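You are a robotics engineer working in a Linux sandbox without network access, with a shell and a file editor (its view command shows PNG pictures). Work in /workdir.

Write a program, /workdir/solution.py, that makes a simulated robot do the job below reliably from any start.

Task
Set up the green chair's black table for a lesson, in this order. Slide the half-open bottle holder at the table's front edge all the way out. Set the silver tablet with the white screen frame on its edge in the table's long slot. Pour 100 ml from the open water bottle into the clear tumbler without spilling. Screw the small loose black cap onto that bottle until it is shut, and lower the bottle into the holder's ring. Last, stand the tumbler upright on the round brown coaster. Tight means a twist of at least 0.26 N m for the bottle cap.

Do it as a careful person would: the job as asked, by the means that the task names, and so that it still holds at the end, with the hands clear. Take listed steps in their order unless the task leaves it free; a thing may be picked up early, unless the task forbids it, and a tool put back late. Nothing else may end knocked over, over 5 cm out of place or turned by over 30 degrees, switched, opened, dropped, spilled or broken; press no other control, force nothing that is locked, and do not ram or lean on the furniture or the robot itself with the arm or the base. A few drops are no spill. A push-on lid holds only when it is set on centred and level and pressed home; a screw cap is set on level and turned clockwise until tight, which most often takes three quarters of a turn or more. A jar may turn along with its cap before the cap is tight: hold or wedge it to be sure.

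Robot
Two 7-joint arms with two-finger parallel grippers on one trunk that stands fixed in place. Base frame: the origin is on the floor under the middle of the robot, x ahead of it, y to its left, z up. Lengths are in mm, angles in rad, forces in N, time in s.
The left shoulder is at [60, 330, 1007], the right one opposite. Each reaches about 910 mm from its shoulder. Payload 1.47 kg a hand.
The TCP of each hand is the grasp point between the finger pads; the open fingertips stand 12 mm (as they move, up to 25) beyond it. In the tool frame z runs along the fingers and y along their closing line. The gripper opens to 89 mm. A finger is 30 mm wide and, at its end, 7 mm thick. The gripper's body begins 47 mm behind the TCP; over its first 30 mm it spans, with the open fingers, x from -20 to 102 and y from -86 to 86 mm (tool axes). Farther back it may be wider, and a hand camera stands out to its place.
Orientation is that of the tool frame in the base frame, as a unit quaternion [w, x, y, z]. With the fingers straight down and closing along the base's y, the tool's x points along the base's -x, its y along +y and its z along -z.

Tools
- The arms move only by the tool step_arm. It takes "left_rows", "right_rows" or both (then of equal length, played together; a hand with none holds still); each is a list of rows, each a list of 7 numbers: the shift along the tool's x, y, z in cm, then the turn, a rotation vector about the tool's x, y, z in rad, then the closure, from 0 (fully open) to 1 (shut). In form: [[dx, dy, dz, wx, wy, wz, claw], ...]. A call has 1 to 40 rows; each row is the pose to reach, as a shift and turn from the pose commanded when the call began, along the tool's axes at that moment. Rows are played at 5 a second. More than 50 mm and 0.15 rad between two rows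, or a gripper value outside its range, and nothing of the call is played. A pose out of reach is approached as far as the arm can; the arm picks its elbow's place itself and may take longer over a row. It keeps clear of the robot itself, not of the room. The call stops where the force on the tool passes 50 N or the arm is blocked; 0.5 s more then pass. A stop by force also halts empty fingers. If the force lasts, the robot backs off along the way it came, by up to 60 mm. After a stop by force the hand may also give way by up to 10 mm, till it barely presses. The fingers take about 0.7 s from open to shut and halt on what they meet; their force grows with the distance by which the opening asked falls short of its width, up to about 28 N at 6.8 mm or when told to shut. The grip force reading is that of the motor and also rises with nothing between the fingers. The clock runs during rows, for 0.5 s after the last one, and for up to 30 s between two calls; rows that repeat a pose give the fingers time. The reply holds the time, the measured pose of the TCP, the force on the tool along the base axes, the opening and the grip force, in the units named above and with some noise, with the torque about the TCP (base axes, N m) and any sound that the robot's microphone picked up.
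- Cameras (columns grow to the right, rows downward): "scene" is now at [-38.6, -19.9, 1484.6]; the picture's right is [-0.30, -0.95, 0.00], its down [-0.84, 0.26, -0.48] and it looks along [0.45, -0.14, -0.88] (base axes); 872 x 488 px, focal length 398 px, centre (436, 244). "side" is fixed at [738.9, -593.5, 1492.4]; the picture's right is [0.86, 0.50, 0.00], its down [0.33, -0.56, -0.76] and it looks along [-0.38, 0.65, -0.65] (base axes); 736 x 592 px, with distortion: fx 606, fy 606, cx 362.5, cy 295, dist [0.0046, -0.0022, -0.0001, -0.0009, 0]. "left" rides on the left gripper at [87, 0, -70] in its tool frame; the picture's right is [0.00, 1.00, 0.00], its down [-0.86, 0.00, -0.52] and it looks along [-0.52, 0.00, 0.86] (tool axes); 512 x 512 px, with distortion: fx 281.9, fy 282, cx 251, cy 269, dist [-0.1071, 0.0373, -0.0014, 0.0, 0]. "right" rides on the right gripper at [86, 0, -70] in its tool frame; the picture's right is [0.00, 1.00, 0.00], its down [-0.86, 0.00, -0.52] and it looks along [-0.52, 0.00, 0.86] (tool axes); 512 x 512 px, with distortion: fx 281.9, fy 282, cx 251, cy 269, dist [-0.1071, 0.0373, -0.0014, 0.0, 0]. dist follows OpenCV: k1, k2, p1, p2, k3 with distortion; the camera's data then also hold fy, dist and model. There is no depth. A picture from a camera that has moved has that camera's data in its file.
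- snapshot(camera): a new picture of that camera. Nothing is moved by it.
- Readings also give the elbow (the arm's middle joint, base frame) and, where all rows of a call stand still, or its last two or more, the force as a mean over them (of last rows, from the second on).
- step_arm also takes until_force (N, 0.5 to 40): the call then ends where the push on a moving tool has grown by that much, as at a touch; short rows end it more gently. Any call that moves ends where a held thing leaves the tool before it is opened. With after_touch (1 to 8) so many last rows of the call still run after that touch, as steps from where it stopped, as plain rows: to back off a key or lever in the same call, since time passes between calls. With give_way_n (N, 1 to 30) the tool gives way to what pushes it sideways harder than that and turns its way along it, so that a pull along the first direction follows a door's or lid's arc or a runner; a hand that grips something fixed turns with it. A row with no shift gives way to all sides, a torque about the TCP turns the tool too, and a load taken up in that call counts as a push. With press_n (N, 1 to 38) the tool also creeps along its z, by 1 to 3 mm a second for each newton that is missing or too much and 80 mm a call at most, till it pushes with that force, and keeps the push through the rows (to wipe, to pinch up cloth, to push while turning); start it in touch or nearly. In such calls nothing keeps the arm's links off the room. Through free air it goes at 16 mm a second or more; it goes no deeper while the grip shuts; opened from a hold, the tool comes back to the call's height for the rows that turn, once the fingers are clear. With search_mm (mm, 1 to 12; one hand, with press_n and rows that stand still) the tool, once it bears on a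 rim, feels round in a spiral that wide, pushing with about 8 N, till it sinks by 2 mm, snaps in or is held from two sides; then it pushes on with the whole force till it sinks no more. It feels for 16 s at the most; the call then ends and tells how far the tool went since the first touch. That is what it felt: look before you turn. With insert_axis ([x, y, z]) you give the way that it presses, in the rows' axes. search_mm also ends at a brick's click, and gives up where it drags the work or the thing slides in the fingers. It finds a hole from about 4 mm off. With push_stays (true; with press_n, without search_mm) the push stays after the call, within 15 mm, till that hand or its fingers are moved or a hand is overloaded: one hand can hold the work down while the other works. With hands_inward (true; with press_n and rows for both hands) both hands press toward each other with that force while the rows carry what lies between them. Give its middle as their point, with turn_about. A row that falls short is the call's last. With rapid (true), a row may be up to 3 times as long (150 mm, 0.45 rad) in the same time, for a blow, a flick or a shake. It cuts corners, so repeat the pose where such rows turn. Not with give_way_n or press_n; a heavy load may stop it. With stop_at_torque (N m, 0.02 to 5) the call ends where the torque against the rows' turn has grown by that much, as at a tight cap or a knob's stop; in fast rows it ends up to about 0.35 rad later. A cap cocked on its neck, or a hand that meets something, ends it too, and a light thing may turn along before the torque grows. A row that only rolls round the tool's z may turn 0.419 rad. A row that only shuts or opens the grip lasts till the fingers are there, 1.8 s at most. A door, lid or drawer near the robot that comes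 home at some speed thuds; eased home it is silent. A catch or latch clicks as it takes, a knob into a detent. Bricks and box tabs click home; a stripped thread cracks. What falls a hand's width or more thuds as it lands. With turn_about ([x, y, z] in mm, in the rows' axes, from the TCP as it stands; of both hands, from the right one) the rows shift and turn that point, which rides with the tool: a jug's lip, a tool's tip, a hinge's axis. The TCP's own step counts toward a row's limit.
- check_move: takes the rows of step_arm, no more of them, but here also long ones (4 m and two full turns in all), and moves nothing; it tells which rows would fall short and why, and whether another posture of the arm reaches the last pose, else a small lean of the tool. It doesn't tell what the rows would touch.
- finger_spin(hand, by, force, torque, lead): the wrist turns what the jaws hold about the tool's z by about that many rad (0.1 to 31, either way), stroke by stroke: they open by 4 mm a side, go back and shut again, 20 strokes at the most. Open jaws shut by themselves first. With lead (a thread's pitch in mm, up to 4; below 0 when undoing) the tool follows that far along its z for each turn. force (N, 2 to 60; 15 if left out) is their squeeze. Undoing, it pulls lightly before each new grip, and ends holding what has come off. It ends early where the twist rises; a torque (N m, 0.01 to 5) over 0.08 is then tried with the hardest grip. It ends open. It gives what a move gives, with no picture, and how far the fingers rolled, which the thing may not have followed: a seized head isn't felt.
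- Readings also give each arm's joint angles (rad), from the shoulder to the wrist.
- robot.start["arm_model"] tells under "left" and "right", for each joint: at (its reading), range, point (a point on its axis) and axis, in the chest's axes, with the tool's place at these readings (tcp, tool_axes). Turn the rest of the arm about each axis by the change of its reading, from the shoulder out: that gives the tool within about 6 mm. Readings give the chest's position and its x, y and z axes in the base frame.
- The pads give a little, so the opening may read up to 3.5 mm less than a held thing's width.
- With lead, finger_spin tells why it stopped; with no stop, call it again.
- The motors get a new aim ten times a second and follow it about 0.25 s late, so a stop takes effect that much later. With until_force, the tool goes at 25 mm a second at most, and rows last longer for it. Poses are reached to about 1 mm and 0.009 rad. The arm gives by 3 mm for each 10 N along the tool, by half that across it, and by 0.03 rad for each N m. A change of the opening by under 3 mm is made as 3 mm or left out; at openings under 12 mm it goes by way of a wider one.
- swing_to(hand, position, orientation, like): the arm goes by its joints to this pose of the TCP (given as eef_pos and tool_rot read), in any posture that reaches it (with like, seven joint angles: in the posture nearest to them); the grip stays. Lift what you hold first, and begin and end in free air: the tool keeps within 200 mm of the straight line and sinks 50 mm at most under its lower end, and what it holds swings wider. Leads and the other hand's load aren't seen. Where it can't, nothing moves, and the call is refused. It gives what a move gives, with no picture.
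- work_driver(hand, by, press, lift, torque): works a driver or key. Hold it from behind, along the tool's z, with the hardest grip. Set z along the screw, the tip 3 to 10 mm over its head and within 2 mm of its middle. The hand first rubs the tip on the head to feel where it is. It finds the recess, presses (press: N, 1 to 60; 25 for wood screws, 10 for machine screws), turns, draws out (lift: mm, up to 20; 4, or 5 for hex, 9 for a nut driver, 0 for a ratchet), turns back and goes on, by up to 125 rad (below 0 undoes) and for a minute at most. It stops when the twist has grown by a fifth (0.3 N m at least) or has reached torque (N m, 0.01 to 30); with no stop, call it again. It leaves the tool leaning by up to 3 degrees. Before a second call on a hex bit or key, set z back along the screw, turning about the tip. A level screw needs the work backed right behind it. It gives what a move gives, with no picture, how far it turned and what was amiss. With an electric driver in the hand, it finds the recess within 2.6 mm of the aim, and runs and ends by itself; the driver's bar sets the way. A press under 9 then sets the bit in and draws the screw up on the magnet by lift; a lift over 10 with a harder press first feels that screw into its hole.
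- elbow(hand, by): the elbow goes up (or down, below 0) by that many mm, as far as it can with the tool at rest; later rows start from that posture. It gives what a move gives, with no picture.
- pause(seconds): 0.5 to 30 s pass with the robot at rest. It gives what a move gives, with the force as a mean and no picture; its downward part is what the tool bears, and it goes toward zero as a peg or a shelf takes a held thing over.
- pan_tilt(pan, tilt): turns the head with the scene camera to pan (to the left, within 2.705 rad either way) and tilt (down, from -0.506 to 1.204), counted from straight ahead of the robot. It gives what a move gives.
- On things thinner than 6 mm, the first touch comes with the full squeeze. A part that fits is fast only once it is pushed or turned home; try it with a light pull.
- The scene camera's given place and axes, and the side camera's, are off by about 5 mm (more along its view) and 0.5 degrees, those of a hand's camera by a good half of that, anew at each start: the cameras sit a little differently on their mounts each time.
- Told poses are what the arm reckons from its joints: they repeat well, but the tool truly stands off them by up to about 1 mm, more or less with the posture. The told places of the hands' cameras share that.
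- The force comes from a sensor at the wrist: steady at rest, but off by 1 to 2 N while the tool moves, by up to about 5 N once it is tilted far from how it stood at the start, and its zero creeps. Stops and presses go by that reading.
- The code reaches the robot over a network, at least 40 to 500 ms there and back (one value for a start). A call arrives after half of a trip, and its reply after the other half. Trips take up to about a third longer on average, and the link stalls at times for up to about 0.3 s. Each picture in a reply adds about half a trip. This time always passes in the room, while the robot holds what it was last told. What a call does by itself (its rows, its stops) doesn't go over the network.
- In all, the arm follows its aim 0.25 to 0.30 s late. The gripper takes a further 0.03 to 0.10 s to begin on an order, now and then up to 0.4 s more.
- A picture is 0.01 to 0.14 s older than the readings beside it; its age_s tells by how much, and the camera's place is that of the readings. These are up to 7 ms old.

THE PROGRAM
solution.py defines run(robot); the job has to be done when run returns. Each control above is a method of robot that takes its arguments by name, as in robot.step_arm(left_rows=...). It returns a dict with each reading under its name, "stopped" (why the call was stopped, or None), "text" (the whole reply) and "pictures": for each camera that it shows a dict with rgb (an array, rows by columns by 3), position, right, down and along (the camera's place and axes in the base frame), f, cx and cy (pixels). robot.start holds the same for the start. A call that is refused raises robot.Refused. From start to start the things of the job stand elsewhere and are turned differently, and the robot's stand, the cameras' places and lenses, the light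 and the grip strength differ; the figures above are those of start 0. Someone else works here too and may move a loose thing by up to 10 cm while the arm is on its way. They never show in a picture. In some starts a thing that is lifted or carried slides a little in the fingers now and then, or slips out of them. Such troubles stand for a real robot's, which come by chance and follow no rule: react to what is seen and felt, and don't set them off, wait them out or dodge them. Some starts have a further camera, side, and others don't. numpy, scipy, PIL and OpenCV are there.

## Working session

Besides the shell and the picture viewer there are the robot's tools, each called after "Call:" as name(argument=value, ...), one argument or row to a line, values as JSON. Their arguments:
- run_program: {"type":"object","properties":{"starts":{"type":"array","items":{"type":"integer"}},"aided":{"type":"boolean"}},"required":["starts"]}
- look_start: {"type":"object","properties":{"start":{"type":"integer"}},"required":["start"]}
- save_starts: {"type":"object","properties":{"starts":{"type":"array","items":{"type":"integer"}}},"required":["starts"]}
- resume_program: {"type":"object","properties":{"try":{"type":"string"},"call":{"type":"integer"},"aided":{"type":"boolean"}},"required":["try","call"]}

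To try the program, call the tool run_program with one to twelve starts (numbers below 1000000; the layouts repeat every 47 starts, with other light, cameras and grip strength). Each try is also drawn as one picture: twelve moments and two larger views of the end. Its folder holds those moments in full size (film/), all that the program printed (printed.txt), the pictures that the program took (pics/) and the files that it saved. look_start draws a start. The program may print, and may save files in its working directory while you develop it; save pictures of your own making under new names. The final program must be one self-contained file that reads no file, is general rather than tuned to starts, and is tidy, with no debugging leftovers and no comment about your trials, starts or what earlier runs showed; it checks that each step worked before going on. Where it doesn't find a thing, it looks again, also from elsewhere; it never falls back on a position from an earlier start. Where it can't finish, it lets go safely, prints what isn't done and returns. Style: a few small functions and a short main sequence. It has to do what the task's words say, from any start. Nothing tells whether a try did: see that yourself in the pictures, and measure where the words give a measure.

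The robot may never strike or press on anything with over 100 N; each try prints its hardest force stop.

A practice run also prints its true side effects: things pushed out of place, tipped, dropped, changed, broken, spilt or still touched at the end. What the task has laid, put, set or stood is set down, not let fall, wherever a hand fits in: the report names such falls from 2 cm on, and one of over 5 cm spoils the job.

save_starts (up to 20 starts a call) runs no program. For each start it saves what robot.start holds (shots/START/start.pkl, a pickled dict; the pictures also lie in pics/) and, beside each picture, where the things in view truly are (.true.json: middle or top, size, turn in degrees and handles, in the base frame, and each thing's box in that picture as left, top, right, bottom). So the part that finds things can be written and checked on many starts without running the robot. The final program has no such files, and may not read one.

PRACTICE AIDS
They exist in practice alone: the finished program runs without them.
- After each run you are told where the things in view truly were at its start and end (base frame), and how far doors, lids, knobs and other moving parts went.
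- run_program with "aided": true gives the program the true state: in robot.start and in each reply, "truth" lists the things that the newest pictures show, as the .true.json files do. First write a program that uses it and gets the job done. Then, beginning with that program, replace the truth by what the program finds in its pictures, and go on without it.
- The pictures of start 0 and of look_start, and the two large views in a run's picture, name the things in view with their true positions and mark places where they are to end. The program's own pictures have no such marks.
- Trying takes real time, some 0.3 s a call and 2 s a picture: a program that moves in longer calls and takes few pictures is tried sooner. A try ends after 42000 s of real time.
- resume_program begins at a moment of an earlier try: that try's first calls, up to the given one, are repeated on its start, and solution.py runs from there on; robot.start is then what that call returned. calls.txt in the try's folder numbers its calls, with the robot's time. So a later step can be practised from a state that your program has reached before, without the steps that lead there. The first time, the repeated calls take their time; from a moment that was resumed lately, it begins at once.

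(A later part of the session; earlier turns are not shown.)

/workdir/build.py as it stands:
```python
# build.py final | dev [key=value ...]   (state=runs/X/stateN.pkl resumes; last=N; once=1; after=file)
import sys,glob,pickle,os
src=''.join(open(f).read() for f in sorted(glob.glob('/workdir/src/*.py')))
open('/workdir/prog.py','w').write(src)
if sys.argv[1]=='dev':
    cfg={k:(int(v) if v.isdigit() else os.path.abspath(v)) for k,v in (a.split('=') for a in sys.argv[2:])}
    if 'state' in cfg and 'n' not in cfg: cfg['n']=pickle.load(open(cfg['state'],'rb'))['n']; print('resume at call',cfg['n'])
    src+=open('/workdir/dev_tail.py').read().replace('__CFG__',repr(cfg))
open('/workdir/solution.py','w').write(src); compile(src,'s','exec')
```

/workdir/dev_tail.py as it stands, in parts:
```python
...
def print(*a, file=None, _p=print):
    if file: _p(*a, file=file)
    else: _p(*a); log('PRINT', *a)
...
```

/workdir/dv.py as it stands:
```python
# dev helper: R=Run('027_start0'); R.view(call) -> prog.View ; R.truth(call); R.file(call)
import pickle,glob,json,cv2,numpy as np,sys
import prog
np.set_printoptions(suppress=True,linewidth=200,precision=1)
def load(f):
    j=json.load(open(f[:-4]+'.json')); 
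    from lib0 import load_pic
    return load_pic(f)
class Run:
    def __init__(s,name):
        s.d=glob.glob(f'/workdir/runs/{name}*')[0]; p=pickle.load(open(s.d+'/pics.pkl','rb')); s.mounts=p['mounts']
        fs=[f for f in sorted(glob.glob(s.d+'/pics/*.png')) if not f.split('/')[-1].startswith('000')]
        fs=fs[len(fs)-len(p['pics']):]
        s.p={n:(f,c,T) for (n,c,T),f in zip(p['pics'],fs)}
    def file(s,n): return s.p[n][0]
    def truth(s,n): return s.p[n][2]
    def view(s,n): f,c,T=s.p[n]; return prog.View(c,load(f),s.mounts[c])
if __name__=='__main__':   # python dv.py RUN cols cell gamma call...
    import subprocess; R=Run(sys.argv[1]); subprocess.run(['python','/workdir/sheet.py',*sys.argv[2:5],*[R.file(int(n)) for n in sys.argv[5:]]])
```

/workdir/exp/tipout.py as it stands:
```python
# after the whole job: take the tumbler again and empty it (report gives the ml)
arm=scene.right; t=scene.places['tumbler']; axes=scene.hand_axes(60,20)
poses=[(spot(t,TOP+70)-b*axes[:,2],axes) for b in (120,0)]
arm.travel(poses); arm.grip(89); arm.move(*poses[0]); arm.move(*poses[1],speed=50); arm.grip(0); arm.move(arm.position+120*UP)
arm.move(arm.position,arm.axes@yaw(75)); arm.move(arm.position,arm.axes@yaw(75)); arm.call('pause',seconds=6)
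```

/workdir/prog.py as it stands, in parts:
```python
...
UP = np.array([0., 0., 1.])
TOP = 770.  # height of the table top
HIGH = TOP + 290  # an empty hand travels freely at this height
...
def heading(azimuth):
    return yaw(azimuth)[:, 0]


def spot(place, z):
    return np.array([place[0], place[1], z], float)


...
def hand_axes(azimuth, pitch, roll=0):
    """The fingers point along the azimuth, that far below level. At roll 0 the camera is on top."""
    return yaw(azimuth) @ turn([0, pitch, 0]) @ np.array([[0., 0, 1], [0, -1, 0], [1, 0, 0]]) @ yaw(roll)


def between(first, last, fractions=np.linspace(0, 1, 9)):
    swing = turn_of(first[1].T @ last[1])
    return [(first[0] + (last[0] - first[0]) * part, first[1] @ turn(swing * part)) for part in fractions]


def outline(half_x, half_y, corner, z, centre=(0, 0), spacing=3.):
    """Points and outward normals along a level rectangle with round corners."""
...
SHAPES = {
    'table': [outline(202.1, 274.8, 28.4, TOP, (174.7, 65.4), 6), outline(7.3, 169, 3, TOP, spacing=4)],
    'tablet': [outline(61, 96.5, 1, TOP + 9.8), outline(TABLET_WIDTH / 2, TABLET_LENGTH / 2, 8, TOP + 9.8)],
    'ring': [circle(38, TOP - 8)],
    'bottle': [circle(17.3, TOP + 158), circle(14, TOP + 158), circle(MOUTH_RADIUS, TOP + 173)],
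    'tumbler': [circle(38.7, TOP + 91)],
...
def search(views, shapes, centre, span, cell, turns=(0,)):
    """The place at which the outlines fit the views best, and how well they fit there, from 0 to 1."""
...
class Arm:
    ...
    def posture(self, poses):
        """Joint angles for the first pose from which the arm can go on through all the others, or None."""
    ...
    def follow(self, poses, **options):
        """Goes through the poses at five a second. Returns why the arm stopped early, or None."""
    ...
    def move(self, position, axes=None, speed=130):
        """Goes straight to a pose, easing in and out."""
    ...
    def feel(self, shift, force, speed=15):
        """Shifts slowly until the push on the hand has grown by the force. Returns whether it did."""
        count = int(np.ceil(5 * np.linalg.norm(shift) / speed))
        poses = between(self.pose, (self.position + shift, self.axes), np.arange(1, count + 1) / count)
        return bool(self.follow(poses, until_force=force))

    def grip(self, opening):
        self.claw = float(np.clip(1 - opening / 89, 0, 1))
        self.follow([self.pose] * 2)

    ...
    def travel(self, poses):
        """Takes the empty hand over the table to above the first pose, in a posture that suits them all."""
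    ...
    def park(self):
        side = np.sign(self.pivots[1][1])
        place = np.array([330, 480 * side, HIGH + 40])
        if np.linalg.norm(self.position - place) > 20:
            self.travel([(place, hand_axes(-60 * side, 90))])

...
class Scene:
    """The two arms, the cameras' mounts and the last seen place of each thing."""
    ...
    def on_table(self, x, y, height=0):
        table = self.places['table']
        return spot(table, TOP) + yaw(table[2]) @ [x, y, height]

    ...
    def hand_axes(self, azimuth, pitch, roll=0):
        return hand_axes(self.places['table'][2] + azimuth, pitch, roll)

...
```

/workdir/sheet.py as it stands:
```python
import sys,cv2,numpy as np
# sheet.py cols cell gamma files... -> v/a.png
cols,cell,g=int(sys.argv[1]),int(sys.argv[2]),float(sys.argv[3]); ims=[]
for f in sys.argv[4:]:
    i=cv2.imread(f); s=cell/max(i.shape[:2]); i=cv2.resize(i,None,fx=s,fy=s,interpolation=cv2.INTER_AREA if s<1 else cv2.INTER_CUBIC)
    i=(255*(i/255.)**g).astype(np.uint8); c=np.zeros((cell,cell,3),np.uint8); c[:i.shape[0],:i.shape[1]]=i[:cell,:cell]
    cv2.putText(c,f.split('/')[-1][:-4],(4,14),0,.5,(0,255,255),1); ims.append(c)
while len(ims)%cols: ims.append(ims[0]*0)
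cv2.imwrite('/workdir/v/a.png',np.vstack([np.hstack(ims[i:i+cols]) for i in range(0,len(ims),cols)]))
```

```bash
cd /workdir; sed -n '/== step 3/,$p' runs/028_start0/log.txt | grep "water\|step\|choose\|see" | cut -c1-130; echo; sed -n '/== step 2/,$p' runs/028_start20/log.txt | cut -c1-130 | grep -v "^  File\|^    \|grip\|withdraw"
```

```text
== step 3 pour the water at call 92
  see table ls span 30 score 0.67 ok [313.6 -85.8   1.3] err [-1.4 -0.8] true [315.0, -85.0, 757.0] None
  see bottle l span 12 score 0.61 ok [489.   47.8   0. ] err [0.  1.8] true [489.0, 46.0, 857.0] 0
  see tumbler l span 12 score 0.62 ok [604.7 145.5   0. ] err [-0.3  2.5] true [605.0, 143.0, 816.0] 0
  choose take_bottle option 0/10 gap 43 (0.1s)
  see bottle l span 12 score 0.64 ok [489.   47.8   0. ] err [0.  1.8] true [489.0, 46.0, 857.0] 0
  see bottle l span 12 score 0.56 ok [489.   47.9   0. ] err [-0.   1.9] true [489.0, 46.0, 857.0] 0
  see bottle l span 12 score 0.45 ok [489.2  47.4   0. ] err [0.2 1.4] true [489.0, 46.0, 857.0] 0
  see table ls span 30 score 0.60 ok [313.6 -85.8   1.3] err [-1.4 -0.8] true [315.0, -85.0, 757.0] None
  see tumbler l span 12 score 0.60 ok [603.7 144.5   0. ] err [-1.3  1.5] true [605.0, 143.0, 816.0] 0
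  choose plan_pour option 16/24 gap 45 (0.1s)
  choose watch_tumbler option 0/10 gap 68 (0.1s)
  water 0.0 at 42.0 steps 0 0
  water 0.0 at 46.0 steps 1 -1
  water 0.0 at 50.0 steps 1 -1
  water 0.0 at 54.0 steps 1 -1
  water 0.0 at 57.7 steps 1 -1
  water 0.0 at 61.1 steps 1 -1
  water 0.0 at 64.2 steps 0 -0
  water 0.0 at 67.0 steps 0 -1
  water 0.0 at 69.7 steps 1 -1
  water 0.0 at 72.1 steps 1 -1
  water 0.0 at 74.3 steps 0 -1
  water 0.0 at 76.4 steps 0 -1
  water 0.0 at 78.4 steps 0 -1
  water 0.0 at 80.4 steps 3 -3
  water 22.9 at 82.4 steps 17 -6
  water 65.8 at 84.4 steps 20 -8
  water 90.5 at 85.4 steps 18 -9
  water 92.2 at 85.5 steps 18 -9
  water 99.3 at 85.9 steps 17 -9
  water 94.2 at 85.9 steps 18 -10
  water 115.7 at 86.5 steps 19 -13
  water 102.9 at 86.5 steps 19 -10
  choose set_bottle_down option 0/51 gap 34 (0.0s)
== step 4 screw the cap on at call 164
  see table ls span 30 score 0.63 ok [313.6 -85.7   1.3] err [-1.4 -0.7] true [315.0, -85.0, 757.0] None
  see bottle l span 12 score 0.46 ok [463.4 -15.1   0. ] err [-0.6 -3.1] true [464.0, -12.0, 857.0] 0
  see cap l span 12 score 0.82 ok [469.9 151.1   0. ] err [-0.1  1.1] true [470.0, 150.0, 777.0] 0
  see bottle ll span 12 score 0.54 ok [463.8 -10.2   0. ] err [-0.2  1.8] true [464.0, -12.0, 857.0] 0
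  choose take_cap option 5/6 gap 11 (0.1s)
  see cap l span 12 score 0.67 ok [468.4 150.8   0. ] err [-1.6  0.8] true [470.0, 150.0, 777.0] 0
  see cap l span 12 score 0.65 ok [468.4 150.6   0. ] err [-1.6  0.6] true [470.0, 150.0, 777.0] 0
  see cap l span 12 score 0.69 ok [469.1 150.6   0. ] err [-0.9  0.6] true [470.0, 150.0, 777.0] 0
== step 5 lower the bottle into the ring at call 196
  see table ls span 30 score 0.47 ok [313.9 -84.2   1. ] err [-1.1  0.8] true [315.0, -85.0, 757.0] None
== step 6 stand the tumbler on the coaster at call 210
  see table ls span 30 score 0.68 ok [313.5 -85.4   1.3] err [-1.5 -0.4] true [315.0, -85.0, 757.0] None
  see tumbler l span 12 score 0.49 ok [606.2 141.3   0. ] err [ 1.2 -1.7] true [605.0, 143.0, 816.0] 0
  see coaster l span 12 score 0.86 ok [651.6 -81.5   0. ] err [-1.4  1.5] true [653.0, -83.0, 773.0] 0
  choose serve_tumbler option 0/18 gap 53 (0.1s)
  see tumbler r span 12 score 0.54 ok [603.9 142.6   0. ] err [-1.1 -0.4] true [605.0, 143.0, 816.0] 0
  see tumbler r span 12 score 0.43 ok [602.  145.2   0. ] err [-3.   2.2] true [605.0, 143.0, 816.0] 0
  see tumbler r span 12 score 0.40 ok [601.1 144.5   0. ] err [-3.9  1.5] true [605.0, 143.0, 816.0] 0
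  see coaster rs span 12 score 0.36 ok [648.7 -85.2   0. ] err [-5.3 -2.2] true [654.0, -83.0, 773.0] 0
  see tumbler r span 20 score 0.52 ok [650.5 -77.7   0. ] err [-1.5  7.3] true [652.0, -85.0, 822.0] 0

== step 2 stand the tablet in the slot at call 34
#35 58s overlook/travel r [455.8, -143.0, 1080.3] F [0.2, -0.3, 0.2] w 0.0 q [ 0.5 -0.3 -0.1  2.  -0.1  1.2  0.5]   
  see table rs span 30 score 0.76 ok [364.5 -35.1   1.3] err [-0.5 -0.1] true [365.0, -35.0, 757.0] None
  see tablet rs span 12 score 0.97 ok [ 499.  -121.1    1. ] err [ 0.  -1.1] true [499.0, -120.0, 776.0] 90
  choose steady_table option 0/24 gap 56 (0.1s)
#38 61s steady_table/travel l [388.5, 235.0, 1059.6] F [-0.2, 0.3, -0.5] w 89.0 q [ 0.1 -0.5  0.1  2.2  0.1  1.4 -2.2]   
#40 65s steady_table/move l [390.0, 236.1, 809.3] F [-0.2, -0.1, -0.3] w 0.0   
#41 67s steady_table/feel l [389.4, 236.0, 794.5] F [-0.2, 0.1, -0.3] w 0.0 {'until_force': 3}  stopped in row 7 (left hand): TOUC
#42 69s overhang_tablet/steady_table l [389.5, 235.8, 794.3] F [-3.8, 1.1, 7.8] w 0.0 {'press_n': 8}  
  choose push_tablet option 20/21 gap 13 (0.1s)
#43 71s push_tablet/travel r [448.8, -0.4, 1060.0] F [0.2, -0.4, 0.0] w 0.0 q [ 0.5 -0.1  0.1  2.   0.5  1.1  1.9]   
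  see tablet rs span 12 score 0.60 ok [ 499.1 -121.     1.2] err [-0.9 -1. ] true [500.0, -120.0, 776.0] 90
#47 75s approach/move r [448.6, 0.0, 963.5] F [0.1, -0.2, 0.0] w 9.9   
  see tablet rs span 12 score 0.62 ok [ 499.4 -121.     1.2] err [-0.6 -1. ] true [500.0, -120.0, 776.0] 90
#50 78s approach/move r [449.2, -1.8, 874.7] F [0.3, -0.2, 0.2] w 9.9   
  see tablet rs span 12 score 0.47 ok [ 499.7 -121.     1.1] err [-0.3 -1. ] true [500.0, -120.0, 776.0] 90
#53 80s approach/move r [450.2, -1.0, 812.9] F [0.0, -0.1, 0.2] w 9.9   
#54 82s push_tablet/feel r [450.5, -0.8, 798.9] F [-0.2, -0.4, 0.5] w 9.9 {'until_force': 3}  stopped in row 7 (right hand): TOUCH
#55 83s push_tablet/move r [450.2, -0.7, 800.9] F [0.0, -0.2, 0.0] w 9.9   
#56 86s push_tablet/move r [450.9, -43.8, 801.6] F [-0.5, 1.3, 0.8] w 9.9   
#59 92s overlook/travel r [456.4, -143.6, 1080.8] F [0.2, -0.1, -0.1] w 9.9 q [ 0.5 -0.3 -0.1  2.  -0.1  1.2  0.5]   
  see table rs span 30 score 0.70 ok [364.8 -34.8   1.3] err [-0.2  0.2] true [365.0, -35.0, 757.0] None
  see tablet rs span 12 score 0.74 ok [ 511.3 -150.8    8.4] err [-0.7 -0.8] true [512.0, -150.0, 776.0] 90
  choose push_tablet option 8/21 gap 26 (0.1s)
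#62 95s push_tablet/travel r [475.4, -27.6, 1060.2] F [0.0, -0.5, -0.1] w 9.9 q [ 0.5 -0.1  0.   1.9  0.5  1.1  1.8]   
  see tablet rs span 12 score 0.58 ok [ 511.4 -150.6    8.6] err [-0.6 -0.6] true [512.0, -150.0, 776.0] 90
#66 99s approach/move r [475.6, -28.1, 963.3] F [0.2, 0.0, 0.3] w 19.8   
  see tablet rs span 12 score 0.61 ok [ 512.  -150.8    8.6] err [ 0.  -0.8] true [512.0, -150.0, 776.0] 90
#69 102s approach/move r [476.3, -28.6, 874.4] F [-0.1, -0.1, 0.1] w 19.8   
  see tablet rs span 12 score 0.49 ok [ 512.4 -150.7    8.5] err [ 0.4 -0.7] true [512.0, -150.0, 776.0] 90
#72 104s approach/move r [476.5, -28.3, 814.1] F [0.0, -0.2, -0.1] w 19.8   
#73 106s push_tablet/feel r [476.3, -27.8, 799.1] F [-0.1, -0.3, 0.4] w 19.8 {'until_force': 3}  stopped in row 7 (right hand): TO
#74 107s push_tablet/move r [477.2, -27.7, 801.6] F [0.2, -0.3, 0.1] w 19.8   
#75 110s push_tablet/move r [477.6, -71.0, 802.2] F [0.3, 0.5, 0.2] w 19.8   
#78 116s overlook/travel r [456.7, -143.3, 1080.0] F [0.2, 0.1, 0.1] w 19.8 q [ 0.5 -0.3 -0.1  2.  -0.1  1.2  0.5]   
  see table rs span 30 score 0.69 ok [365.3 -34.8   1.3] err [0.3 0.2] true [365.0, -35.0, 757.0] None
  see tablet rs span 12 score 0.93 ok [ 513.8 -182.3    9.3] err [-0.2 -1.3] true [514.0, -181.0, 776.0] 90
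  choose push_tablet option 1/21 gap 26 (0.1s)
#81 120s push_tablet/travel r [495.5, -55.7, 1060.5] F [0.2, -0.4, -0.1] w 19.8 q [0.4 0.  0.  1.8 0.2 1.2 1.9]   
  see tablet rs span 12 score 0.67 ok [ 513.7 -182.3    9.4] err [-0.3 -1.3] true [514.0, -181.0, 776.0] 90
#85 123s approach/move r [495.6, -55.9, 964.3] F [0.0, -0.2, 0.1] w 70.1   
  see tablet rs span 12 score 0.66 ok [ 514.2 -182.6    9.4] err [ 0.2 -1.6] true [514.0, -181.0, 776.0] 90
#88 126s approach/move r [496.7, -56.6, 874.5] F [0.1, -0.2, 0.2] w 70.1   
  see tablet rs span 12 score 0.60 ok [ 514.5 -182.3    9.3] err [ 0.5 -1.3] true [514.0, -181.0, 776.0] 90
#91 129s approach/move r [497.1, -55.7, 813.8] F [0.1, 0.0, 0.1] w 70.1   
#92 132s push_tablet/feel r [497.5, -55.8, 791.6] F [0.1, -0.4, 0.5] w 70.1 {'until_force': 3}  stopped in row 10 (right hand): TO
#93 132s push_tablet/move r [497.2, -55.7, 793.9] F [0.1, -0.2, -0.1] w 70.1   
#94 134s push_tablet/move r [498.1, -84.7, 794.0] F [0.2, 0.9, 0.2] w 70.1   
#97 141s overlook/travel r [457.4, -142.9, 1080.4] F [0.5, 0.0, 0.0] w 70.1 q [ 0.5 -0.3 -0.   2.  -0.1  1.2  0.5]   
  see table rs span 30 score 0.69 ok [365.5 -34.7   1.3] err [0.5 0.3] true [365.0, -35.0, 757.0] None
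  see tablet rs span 12 score 0.90 ok [ 507.  -207.2    4.6] err [-0.  -1.2] true [507.0, -206.0, 776.0] 90
#102 151s overlook/travel l [510.5, 199.1, 1080.4] F [0.2, 0.0, -0.1] w 0.0 q [-0.3 -0.2  0.5  2.   0.4  1.2  1.4]   
  see table ls span 30 score 0.79 ok [365.  -34.3   1.2] err [-1.   0.7] true [366.0, -35.0, 757.0] None
  see tablet l span 12 score 0.66 ok [ 506.2 -207.7    4.6] err [-1.8 -1.7] true [508.0, -206.0, 776.0] 90
#105 153s stand_tablet/travel r [520.1, -382.3, 1060.2] F [0.0, -0.2, 0.0] w 70.1 q [-0.6  0.7 -0.   1.4  1.1  2.3 -0.7]   
  see tablet ls span 12 score 0.79 ok [ 506.4 -207.1    4.5] err [-1.6 -1.1] true [508.0, -206.0, 776.0] 90
#109 159s approach/move r [520.1, -380.5, 774.3] F [-0.2, 0.0, 0.0] w 44.2   
  see tablet ls span 12 score 0.78 ok [ 506.3 -207.     4.5] err [-1.7 -1. ] true [508.0, -206.0, 776.0] 90
#112 161s approach/move r [516.6, -337.1, 775.9] F [-0.1, -0.3, -0.3] w 44.2   
  see tablet ls span 12 score 0.78 ok [ 506.4 -207.1    4.5] err [-1.6 -1.1] true [508.0, -206.0, 776.0] 90
#115 163s approach/move r [513.1, -292.4, 774.2] F [-0.1, -0.4, -0.4] w 44.2   
#117 166s stand_tablet/move r [513.9, -292.6, 799.3] F [-0.2, -0.2, -3.8] w 7.0   
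#118 171s stand_tablet/move r [510.8, -262.0, 863.4] F [-0.1, -0.3, -3.5] w 7.0   
  see table ls span 30 score 0.80 ok [365.1 -34.4   1.2] err [-0.9  0.6] true [366.0, -35.0, 757.0] None
#121 175s stand_tablet/move r [368.0, -165.1, 864.5] F [0.0, -0.3, -3.6] w 7.0   
#122 176s lower_into_slot/move r [368.3, -164.9, 853.1] F [-0.1, -0.3, -3.6] w 7.0   
#123 180s lower_into_slot/feel r [368.0, -164.4, 826.3] F [-0.1, -0.3, -3.5] w 7.0 {'until_force': 6}  
== step 3 pour the water at call 130
#131 188s overlook/travel l [510.3, 198.7, 1080.2] F [0.1, 0.3, 0.0] w 0.0 q [-0.3 -0.2  0.5  2.   0.4  1.2  1.4]   
  see table ls span 30 score 0.62 ok [365.4 -34.6   1.3] err [-0.6  0.4] true [366.0, -35.0, 757.0] None
  see bottle l span 12 score 0.34 ok [527.6  36.7   0. ] err [-0.4  0.7] true [528.0, 36.0, 857.0] 0
  see tumbler l span 12 score 0.69 ok [679.   51.7   0. ] err [-0.  -0.3] true [679.0, 52.0, 816.0] 0
  choose take_bottle option 1/10 gap 22 (0.1s)
#134 191s take_bottle/travel r [513.3, -56.1, 1060.2] F [0.0, -0.4, -0.6] w 89.0 q [ 0.  -0.   0.1  2.3  1.6  1.3 -2.3]   
  see bottle l span 12 score 0.36 ok [527.7  36.9   0. ] err [-0.3  0.9] true [528.0, 36.0, 857.0] 0
#137 195s approach/move r [513.0, -56.3, 842.5] F [0.0, -0.3, 0.0] w 86.1   
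  see bottle l span 12 score 0.31 ok [528.   36.9   0. ] err [-0.   0.9] true [528.0, 36.0, 857.0] 0
#139 197s approach/move r [521.4, -7.2, 836.5] F [-0.1, -0.5, -0.2] w 86.1   
  see bottle l span 12 score 0.26 NO [528.   36.9   0. ] err  true [528.0, 36.0, 857.0] 0
Traceback (most recent call last):
<run_path>.Failure: the bottle is no longer where it was

PRINT EXC <run_path>.Failure: the bottle is no longer where it was
```

View /workdir/runs/028_start0/film.png

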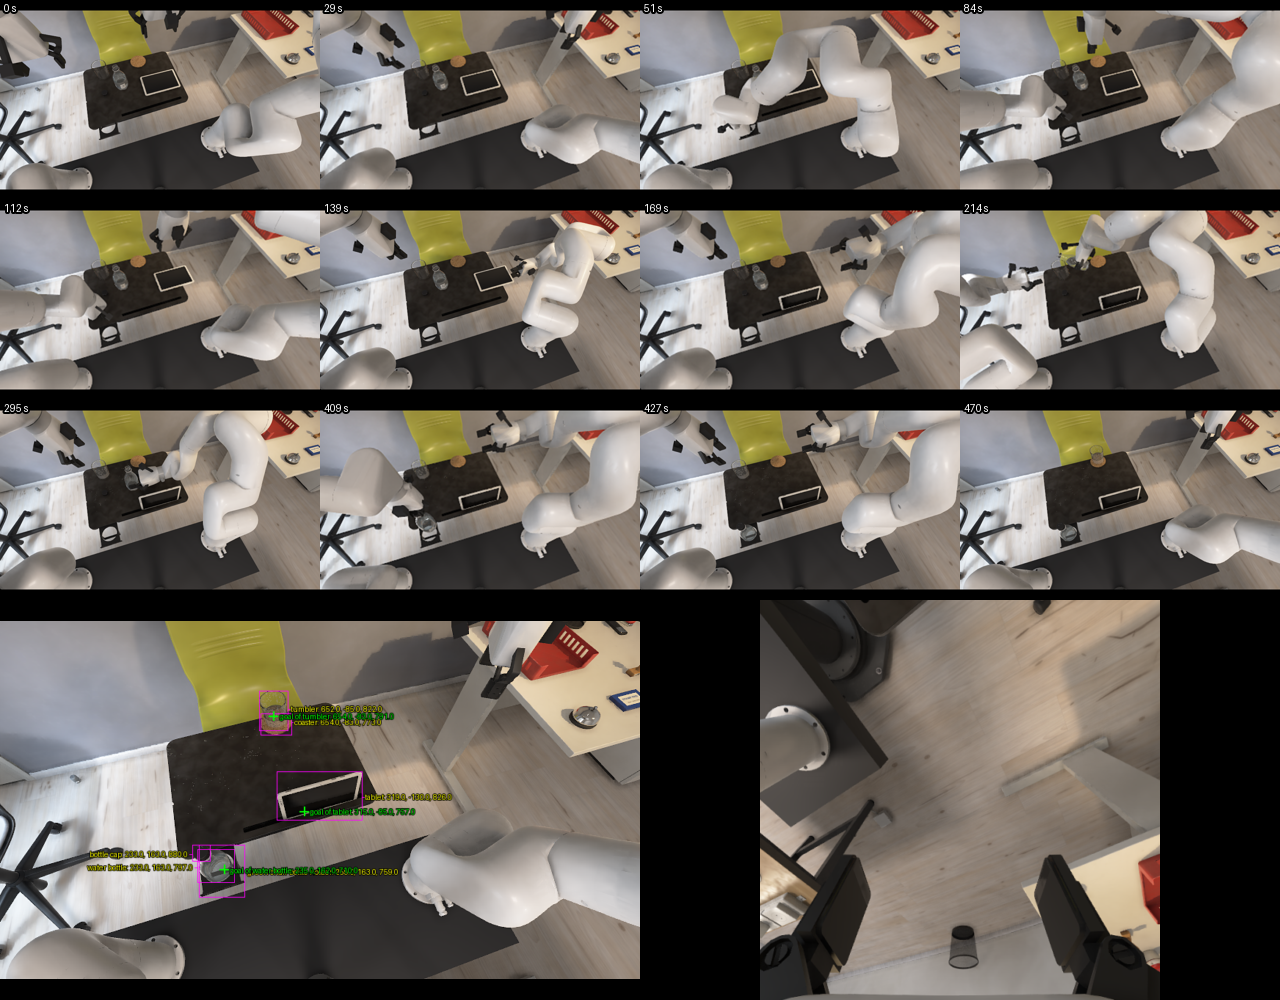

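```bash
cd /workdir && cat > t2.py <<'EOF'
from dv import *
from prog import *
class Fake: pass
r=Fake(); r.start=pickle.load(open('shots/0/start.pkl','rb'))
sc=Scene(r); arm=sc.right
for X,Y in ((315,-135),(365,-135),(415,-135),(465,-85),(465,-135),(465,-35),(315,-35)):
  sc.places['table']=np.array([X,Y,1.4]); out=[]
  for end in (-240,-280):
    for d in (10,5,0,-5,-10,-20):
      flat=sc.hand_axes(90+d,0,90); pinch=sc.on_table(139,end+ (2 if end==-240 else 21),5); along=heading(91.4)
      poses=[(pinch-b*along,flat) for b in (60,0)]+[(sc.on_table(0,-140,94),sc.hand_axes(90,d))]
      j=arm.posture([(spot(poses[0][0],HIGH),flat)]+poses)
      out.append('-' if j is None else f'{d}')
    out.append('|')
  print(X,Y,' '.join(out))
print(arm.lowest,arm.highest)
EOF
python t2.py
cat > exp/e1.py <<'EOF'
arm=scene.right; c=scene.places['coaster']+[2,2,0]
arm.travel([(spot(c,TOP+40),scene.hand_axes(60,90))]); arm.grip(30)
arm.move(spot(c,TOP+45)); arm.feel(-25*UP,3); arm.follow([arm.pose]*4,press_n=6)
arm.follow(between(arm.pose,(arm.position,scene.hand_axes(-20,90)),np.linspace(0,1,20)),press_n=6)
arm.move(arm.position+100*UP); arm.park()
EOF
python build.py dev state=runs/028_start0/state2.pkl last=1 after=exp/e1.py
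```

```text
315 -135 10 5 0 - - - | 10 5 0 - - - |
365 -135 10 5 0 -5 -10 - | 10 5 0 -5 -10 - |
415 -135 10 5 0 -5 -10 -20 | 10 5 0 -5 -10 -20 |
465 -85 10 5 0 -5 -10 -20 | - 5 0 -5 -10 -20 |
465 -135 - - 0 -5 -10 -20 | - - 0 -5 -10 -20 |
465 -35 10 5 0 -5 -10 -20 | 10 5 0 -5 -10 -20 |
315 -35 10 5 - - - -20 | 10 5 - - - -20 |
[-3.1 -2.  -3.1 -0.1 -3.1 -1.7 -3.1] [3.1 2.1 3.1 3.2 3.1 3.1 3.1]
resume at call 34
```

Call:
resume_program(
  try="028_start0",
  call=34,
  aided=true,
)

```text
start 0: the program ran to its end; ended at 91 s after 10 calls; force stops 0; side effects: none; picture: runs/029_start0/film.png
truly, at the start (base frame, mm): green chair bottle holder middle [301.0, 164.0, 759.0], slid to 60.0 (shut 0.0, open 102.0); tablet middle [452.0, -170.0, 775.0], turned -180.0 degrees; green chair tablet slot top [315.0, -85.0, 757.0], turned -89.0 degrees; water bottle middle [489.0, 46.0, 857.0], turned -97.0 degrees; tumbler middle [605.0, 143.0, 816.0], turned 125.0 degrees; green chair bottle holder ring top [276.0, 164.0, 710.0], turned -89.0 degrees; coaster middle [653.0, -83.0, 773.0], turned -95.0 degrees; bottle cap middle [470.0, 150.0, 777.0], turned -90.0 degrees; green chair holder stirrup middle [294.0, 164.0, 724.0], turned to -37.1 degrees (shut -90.0, open 0.0)
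truly, at the end (base frame, mm): green chair bottle holder middle [259.0, 163.0, 759.0], slid to 102.0 (shut 0.0, open 102.0); tablet middle [452.0, -170.0, 775.0], turned -180.0 degrees; green chair tablet slot top [314.0, -85.0, 757.0], turned -89.0 degrees; water bottle middle [489.0, 46.0, 857.0], turned -97.0 degrees; tumbler middle [605.0, 143.0, 816.0], turned 125.0 degrees; green chair bottle holder ring top [234.0, 163.0, 710.0], turned -89.0 degrees; coaster middle [648.0, -74.0, 773.0], turned -113.0 degrees
truly, parts that move: green chair bottle holder slides from 0 (shut) to 102 (open) mm: 60 at the start, 60 to 102 on the way, 102 at the end; green chair holder stirrup turns from -90 (shut) to 0 (open) degrees: -37.1 at the start, -37.1 to 0 on the way, -0 at the end; green chair table turns from 0 (shut) to 268 (open) degrees: -0 at the start, -0 to -0 on the way, -0 at the end; green chair table bracket turns from 0 (shut) to -100 (open) degrees: 0 at the start, 0 to 0 on the way, 0 at the end
```

```bash
cd /workdir
cat > t3.py <<'EOF'
from dv import *
from prog import *
R=Run('028_start0')
# standing tablet's top edge
for n in (90,91,92):
    v=R.view(n)
    for shape in ([outline(5,106,1,TOP+124.6)],[outline(5,100,1,TOP+124.6)]):
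        print(n,v.camera,search([v],shape,np.array([316,-130.]),75,1.5,(1.3,)), search([R.view({'left':65,'scene':66,'right':60}[v.camera])],shape,np.array([316,-130.]),75,1.5,(1.3,)))
# false scores
rng=np.random.default_rng(0)
NM = {'bottle': 'water bottle', 'cap': 'bottle cap', 'tumbler': 'tumbler', 'coaster': 'coaster'}
for name in NM:
    fs=[]
    for run in ('028_start0','028_start20','028_start24'):
        R=Run(run)
        for n,(f,c,T) in list(R.p.items())[::2]:
            if c=='scene' or NM[name] not in T: continue
            v=R.view(n); t=np.array(T[NM[name]]['centre'][:2])
            for k in range(3):
                a=rng.uniform(0,6.3); p=t+rng.uniform(30,100)*np.array([np.cos(a),np.sin(a)])
                fs.append(search([v],SHAPES[name],p,12,1.5)[1])
    print(name,len(fs),np.percentile(fs,[50,90,97,99,100]).round(2).tolist())
EOF
python t3.py; grep -h -A1 "slide_holder_out/feel" runs/028*/log.txt | cut -c1-120;  python dv.py 028_start20 3 420 0.8 132 135 140 2>&1 | tail -1
```

```text
90 left (array([ 314.7, -122.5,    1.3]), np.float64(0.8148795557208359)) (array([357.3, -57.2,   1.3]), np.float64(0.5549279577098787))
90 left (array([ 314.7, -131.3,    1.3]), np.float64(0.8269337993115187)) (array([357.3, -57.1,   1.3]), np.float64(0.5651979772374034))
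91 right (array([ 312.2, -164.3,    1.3]), np.float64(0.9086556229740381)) (array([ 367.8, -115.1,    1.3]), np.float64(0.9296529088169336))
91 right (array([ 312.4, -182.3,    1.3]), np.float64(0.8910167566500604)) (array([ 367.8, -109. ,    1.3]), np.float64(0.9261200968176126))
92 scene (array([ 312.9, -131.4,    1.3]), np.float64(0.8850913411006331)) (array([ 252.8, -108.9,    1.3]), np.float64(0.9091900959610939))
92 scene (array([ 312.8, -134.5,    1.3]), np.float64(0.8854436464607716)) (array([ 253. , -114.8,    1.3]), np.float64(0.9064552197232842))
bottle 126 [0.12, 0.22, 0.3, 0.45, 0.49]
cap 123 [0.14, 0.22, 0.31, 0.33, 0.35]
tumbler 126 [0.09, 0.23, 0.29, 0.35, 0.38]
coaster 126 [0.08, 0.19, 0.23, 0.27, 0.33]
#27 51s slide_holder_out/feel r [256.6, 162.2, 767.7] F [0.1, 0.1, 0.0] w 0.0 {'until_force': 6}  
#28 53s slide_holder_out/move r [210.6, 161.4, 768.3] F [2.3, -1.0, 0.0] w 0.0   
#29 55s slide_holder_out/feel r [209.1, 161.9, 768.5] F [1.4, -0.6, 0.1] w 0.0 {'until_force': 4.5}  stopped in row 5 (r
#30 57s slide_holder_out/move r [216.7, 162.4, 767.9] F [0.1, 0.0, 0.0] w 0.0   
--
#27 43s slide_holder_out/feel r [307.2, 213.3, 767.6] F [0.1, 0.0, 0.1] w 0.0 {'until_force': 6}  
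#28 46s slide_holder_out/move r [263.3, 212.9, 768.1] F [2.4, -1.8, 0.3] w 0.0   
#29 47s slide_holder_out/feel r [260.2, 212.1, 768.3] F [1.8, -1.3, 0.6] w 0.0 {'until_force': 4.5}  stopped in row 5 (r
#30 48s slide_holder_out/move r [267.9, 213.5, 769.1] F [0.1, -0.1, -0.2] w 0.0   
--
#27 47s slide_holder_out/feel r [409.4, 168.0, 768.2] F [-0.2, -0.1, -0.2] w 0.0 {'until_force': 6}  
#28 50s slide_holder_out/move r [364.5, 166.1, 769.2] F [2.1, -0.1, -0.2] w 0.0   
#29 52s slide_holder_out/feel r [361.6, 165.3, 768.9] F [1.2, -0.8, 0.3] w 0.0 {'until_force': 4.5}  stopped in row 5 (r
#30 53s slide_holder_out/move r [369.6, 165.9, 768.7] F [0.0, -0.3, -0.1] w 0.0   
KeyError: 135
```

View /workdir/v/a.png

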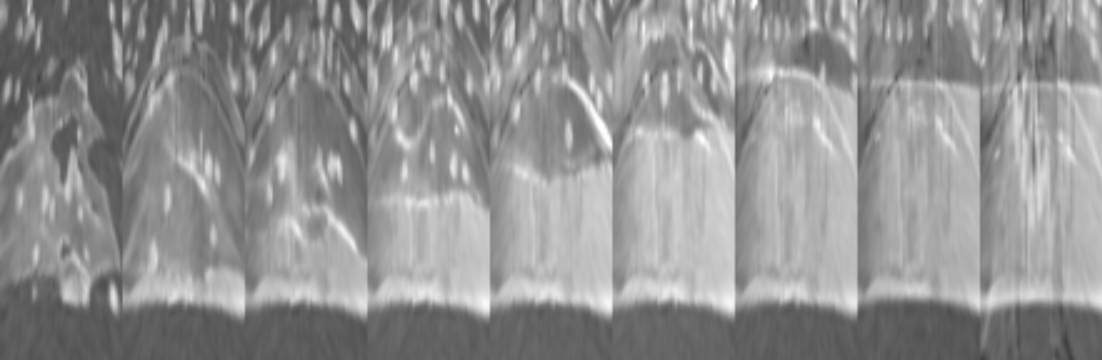

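```bash
cd /workdir && python dv.py 028_start20 3 420 0.8 132 138 140 2>&1 | tail -1
cat > t3.py <<'EOF'
from dv import *
from prog import *
R=Run('028_start0')
for ns in ((90,91,92),(65,60,66),(90,92),(65,66),(14-1,)):
    try: V=[R.view(n) for n in ns]
    except KeyError: continue
    print(ns,[round(float(search(V,[outline(5,106,1,757+137.6*np.cos(np.radians(l)))],np.array([316+137.6*np.sin(np.radians(l)),-130.]),9,1.5,(1.3,))[1]),2) for l in range(-32,33,8)])
EOF
python t3.py
```

```text
(90, 91, 92) [0.25, 0.19, 0.19, 0.46, 0.81, 0.38, 0.09, 0.11, 0.04]
(65, 60, 66) [0.22, 0.29, 0.25, 0.23, 0.21, 0.11, 0.31, 0.4, 0.08]
(90, 92) [0.42, 0.26, 0.2, 0.43, 0.8, 0.43, 0.13, 0.16, 0.07]
(65, 66) [0.38, 0.42, 0.27, 0.25, 0.29, 0.03, 0.14, 0.14, 0.06]
(13,) [0.0, 0.0, 0.0, 0.1, 0.24, 0.12, 0.33, 0.46, 0.1]
```

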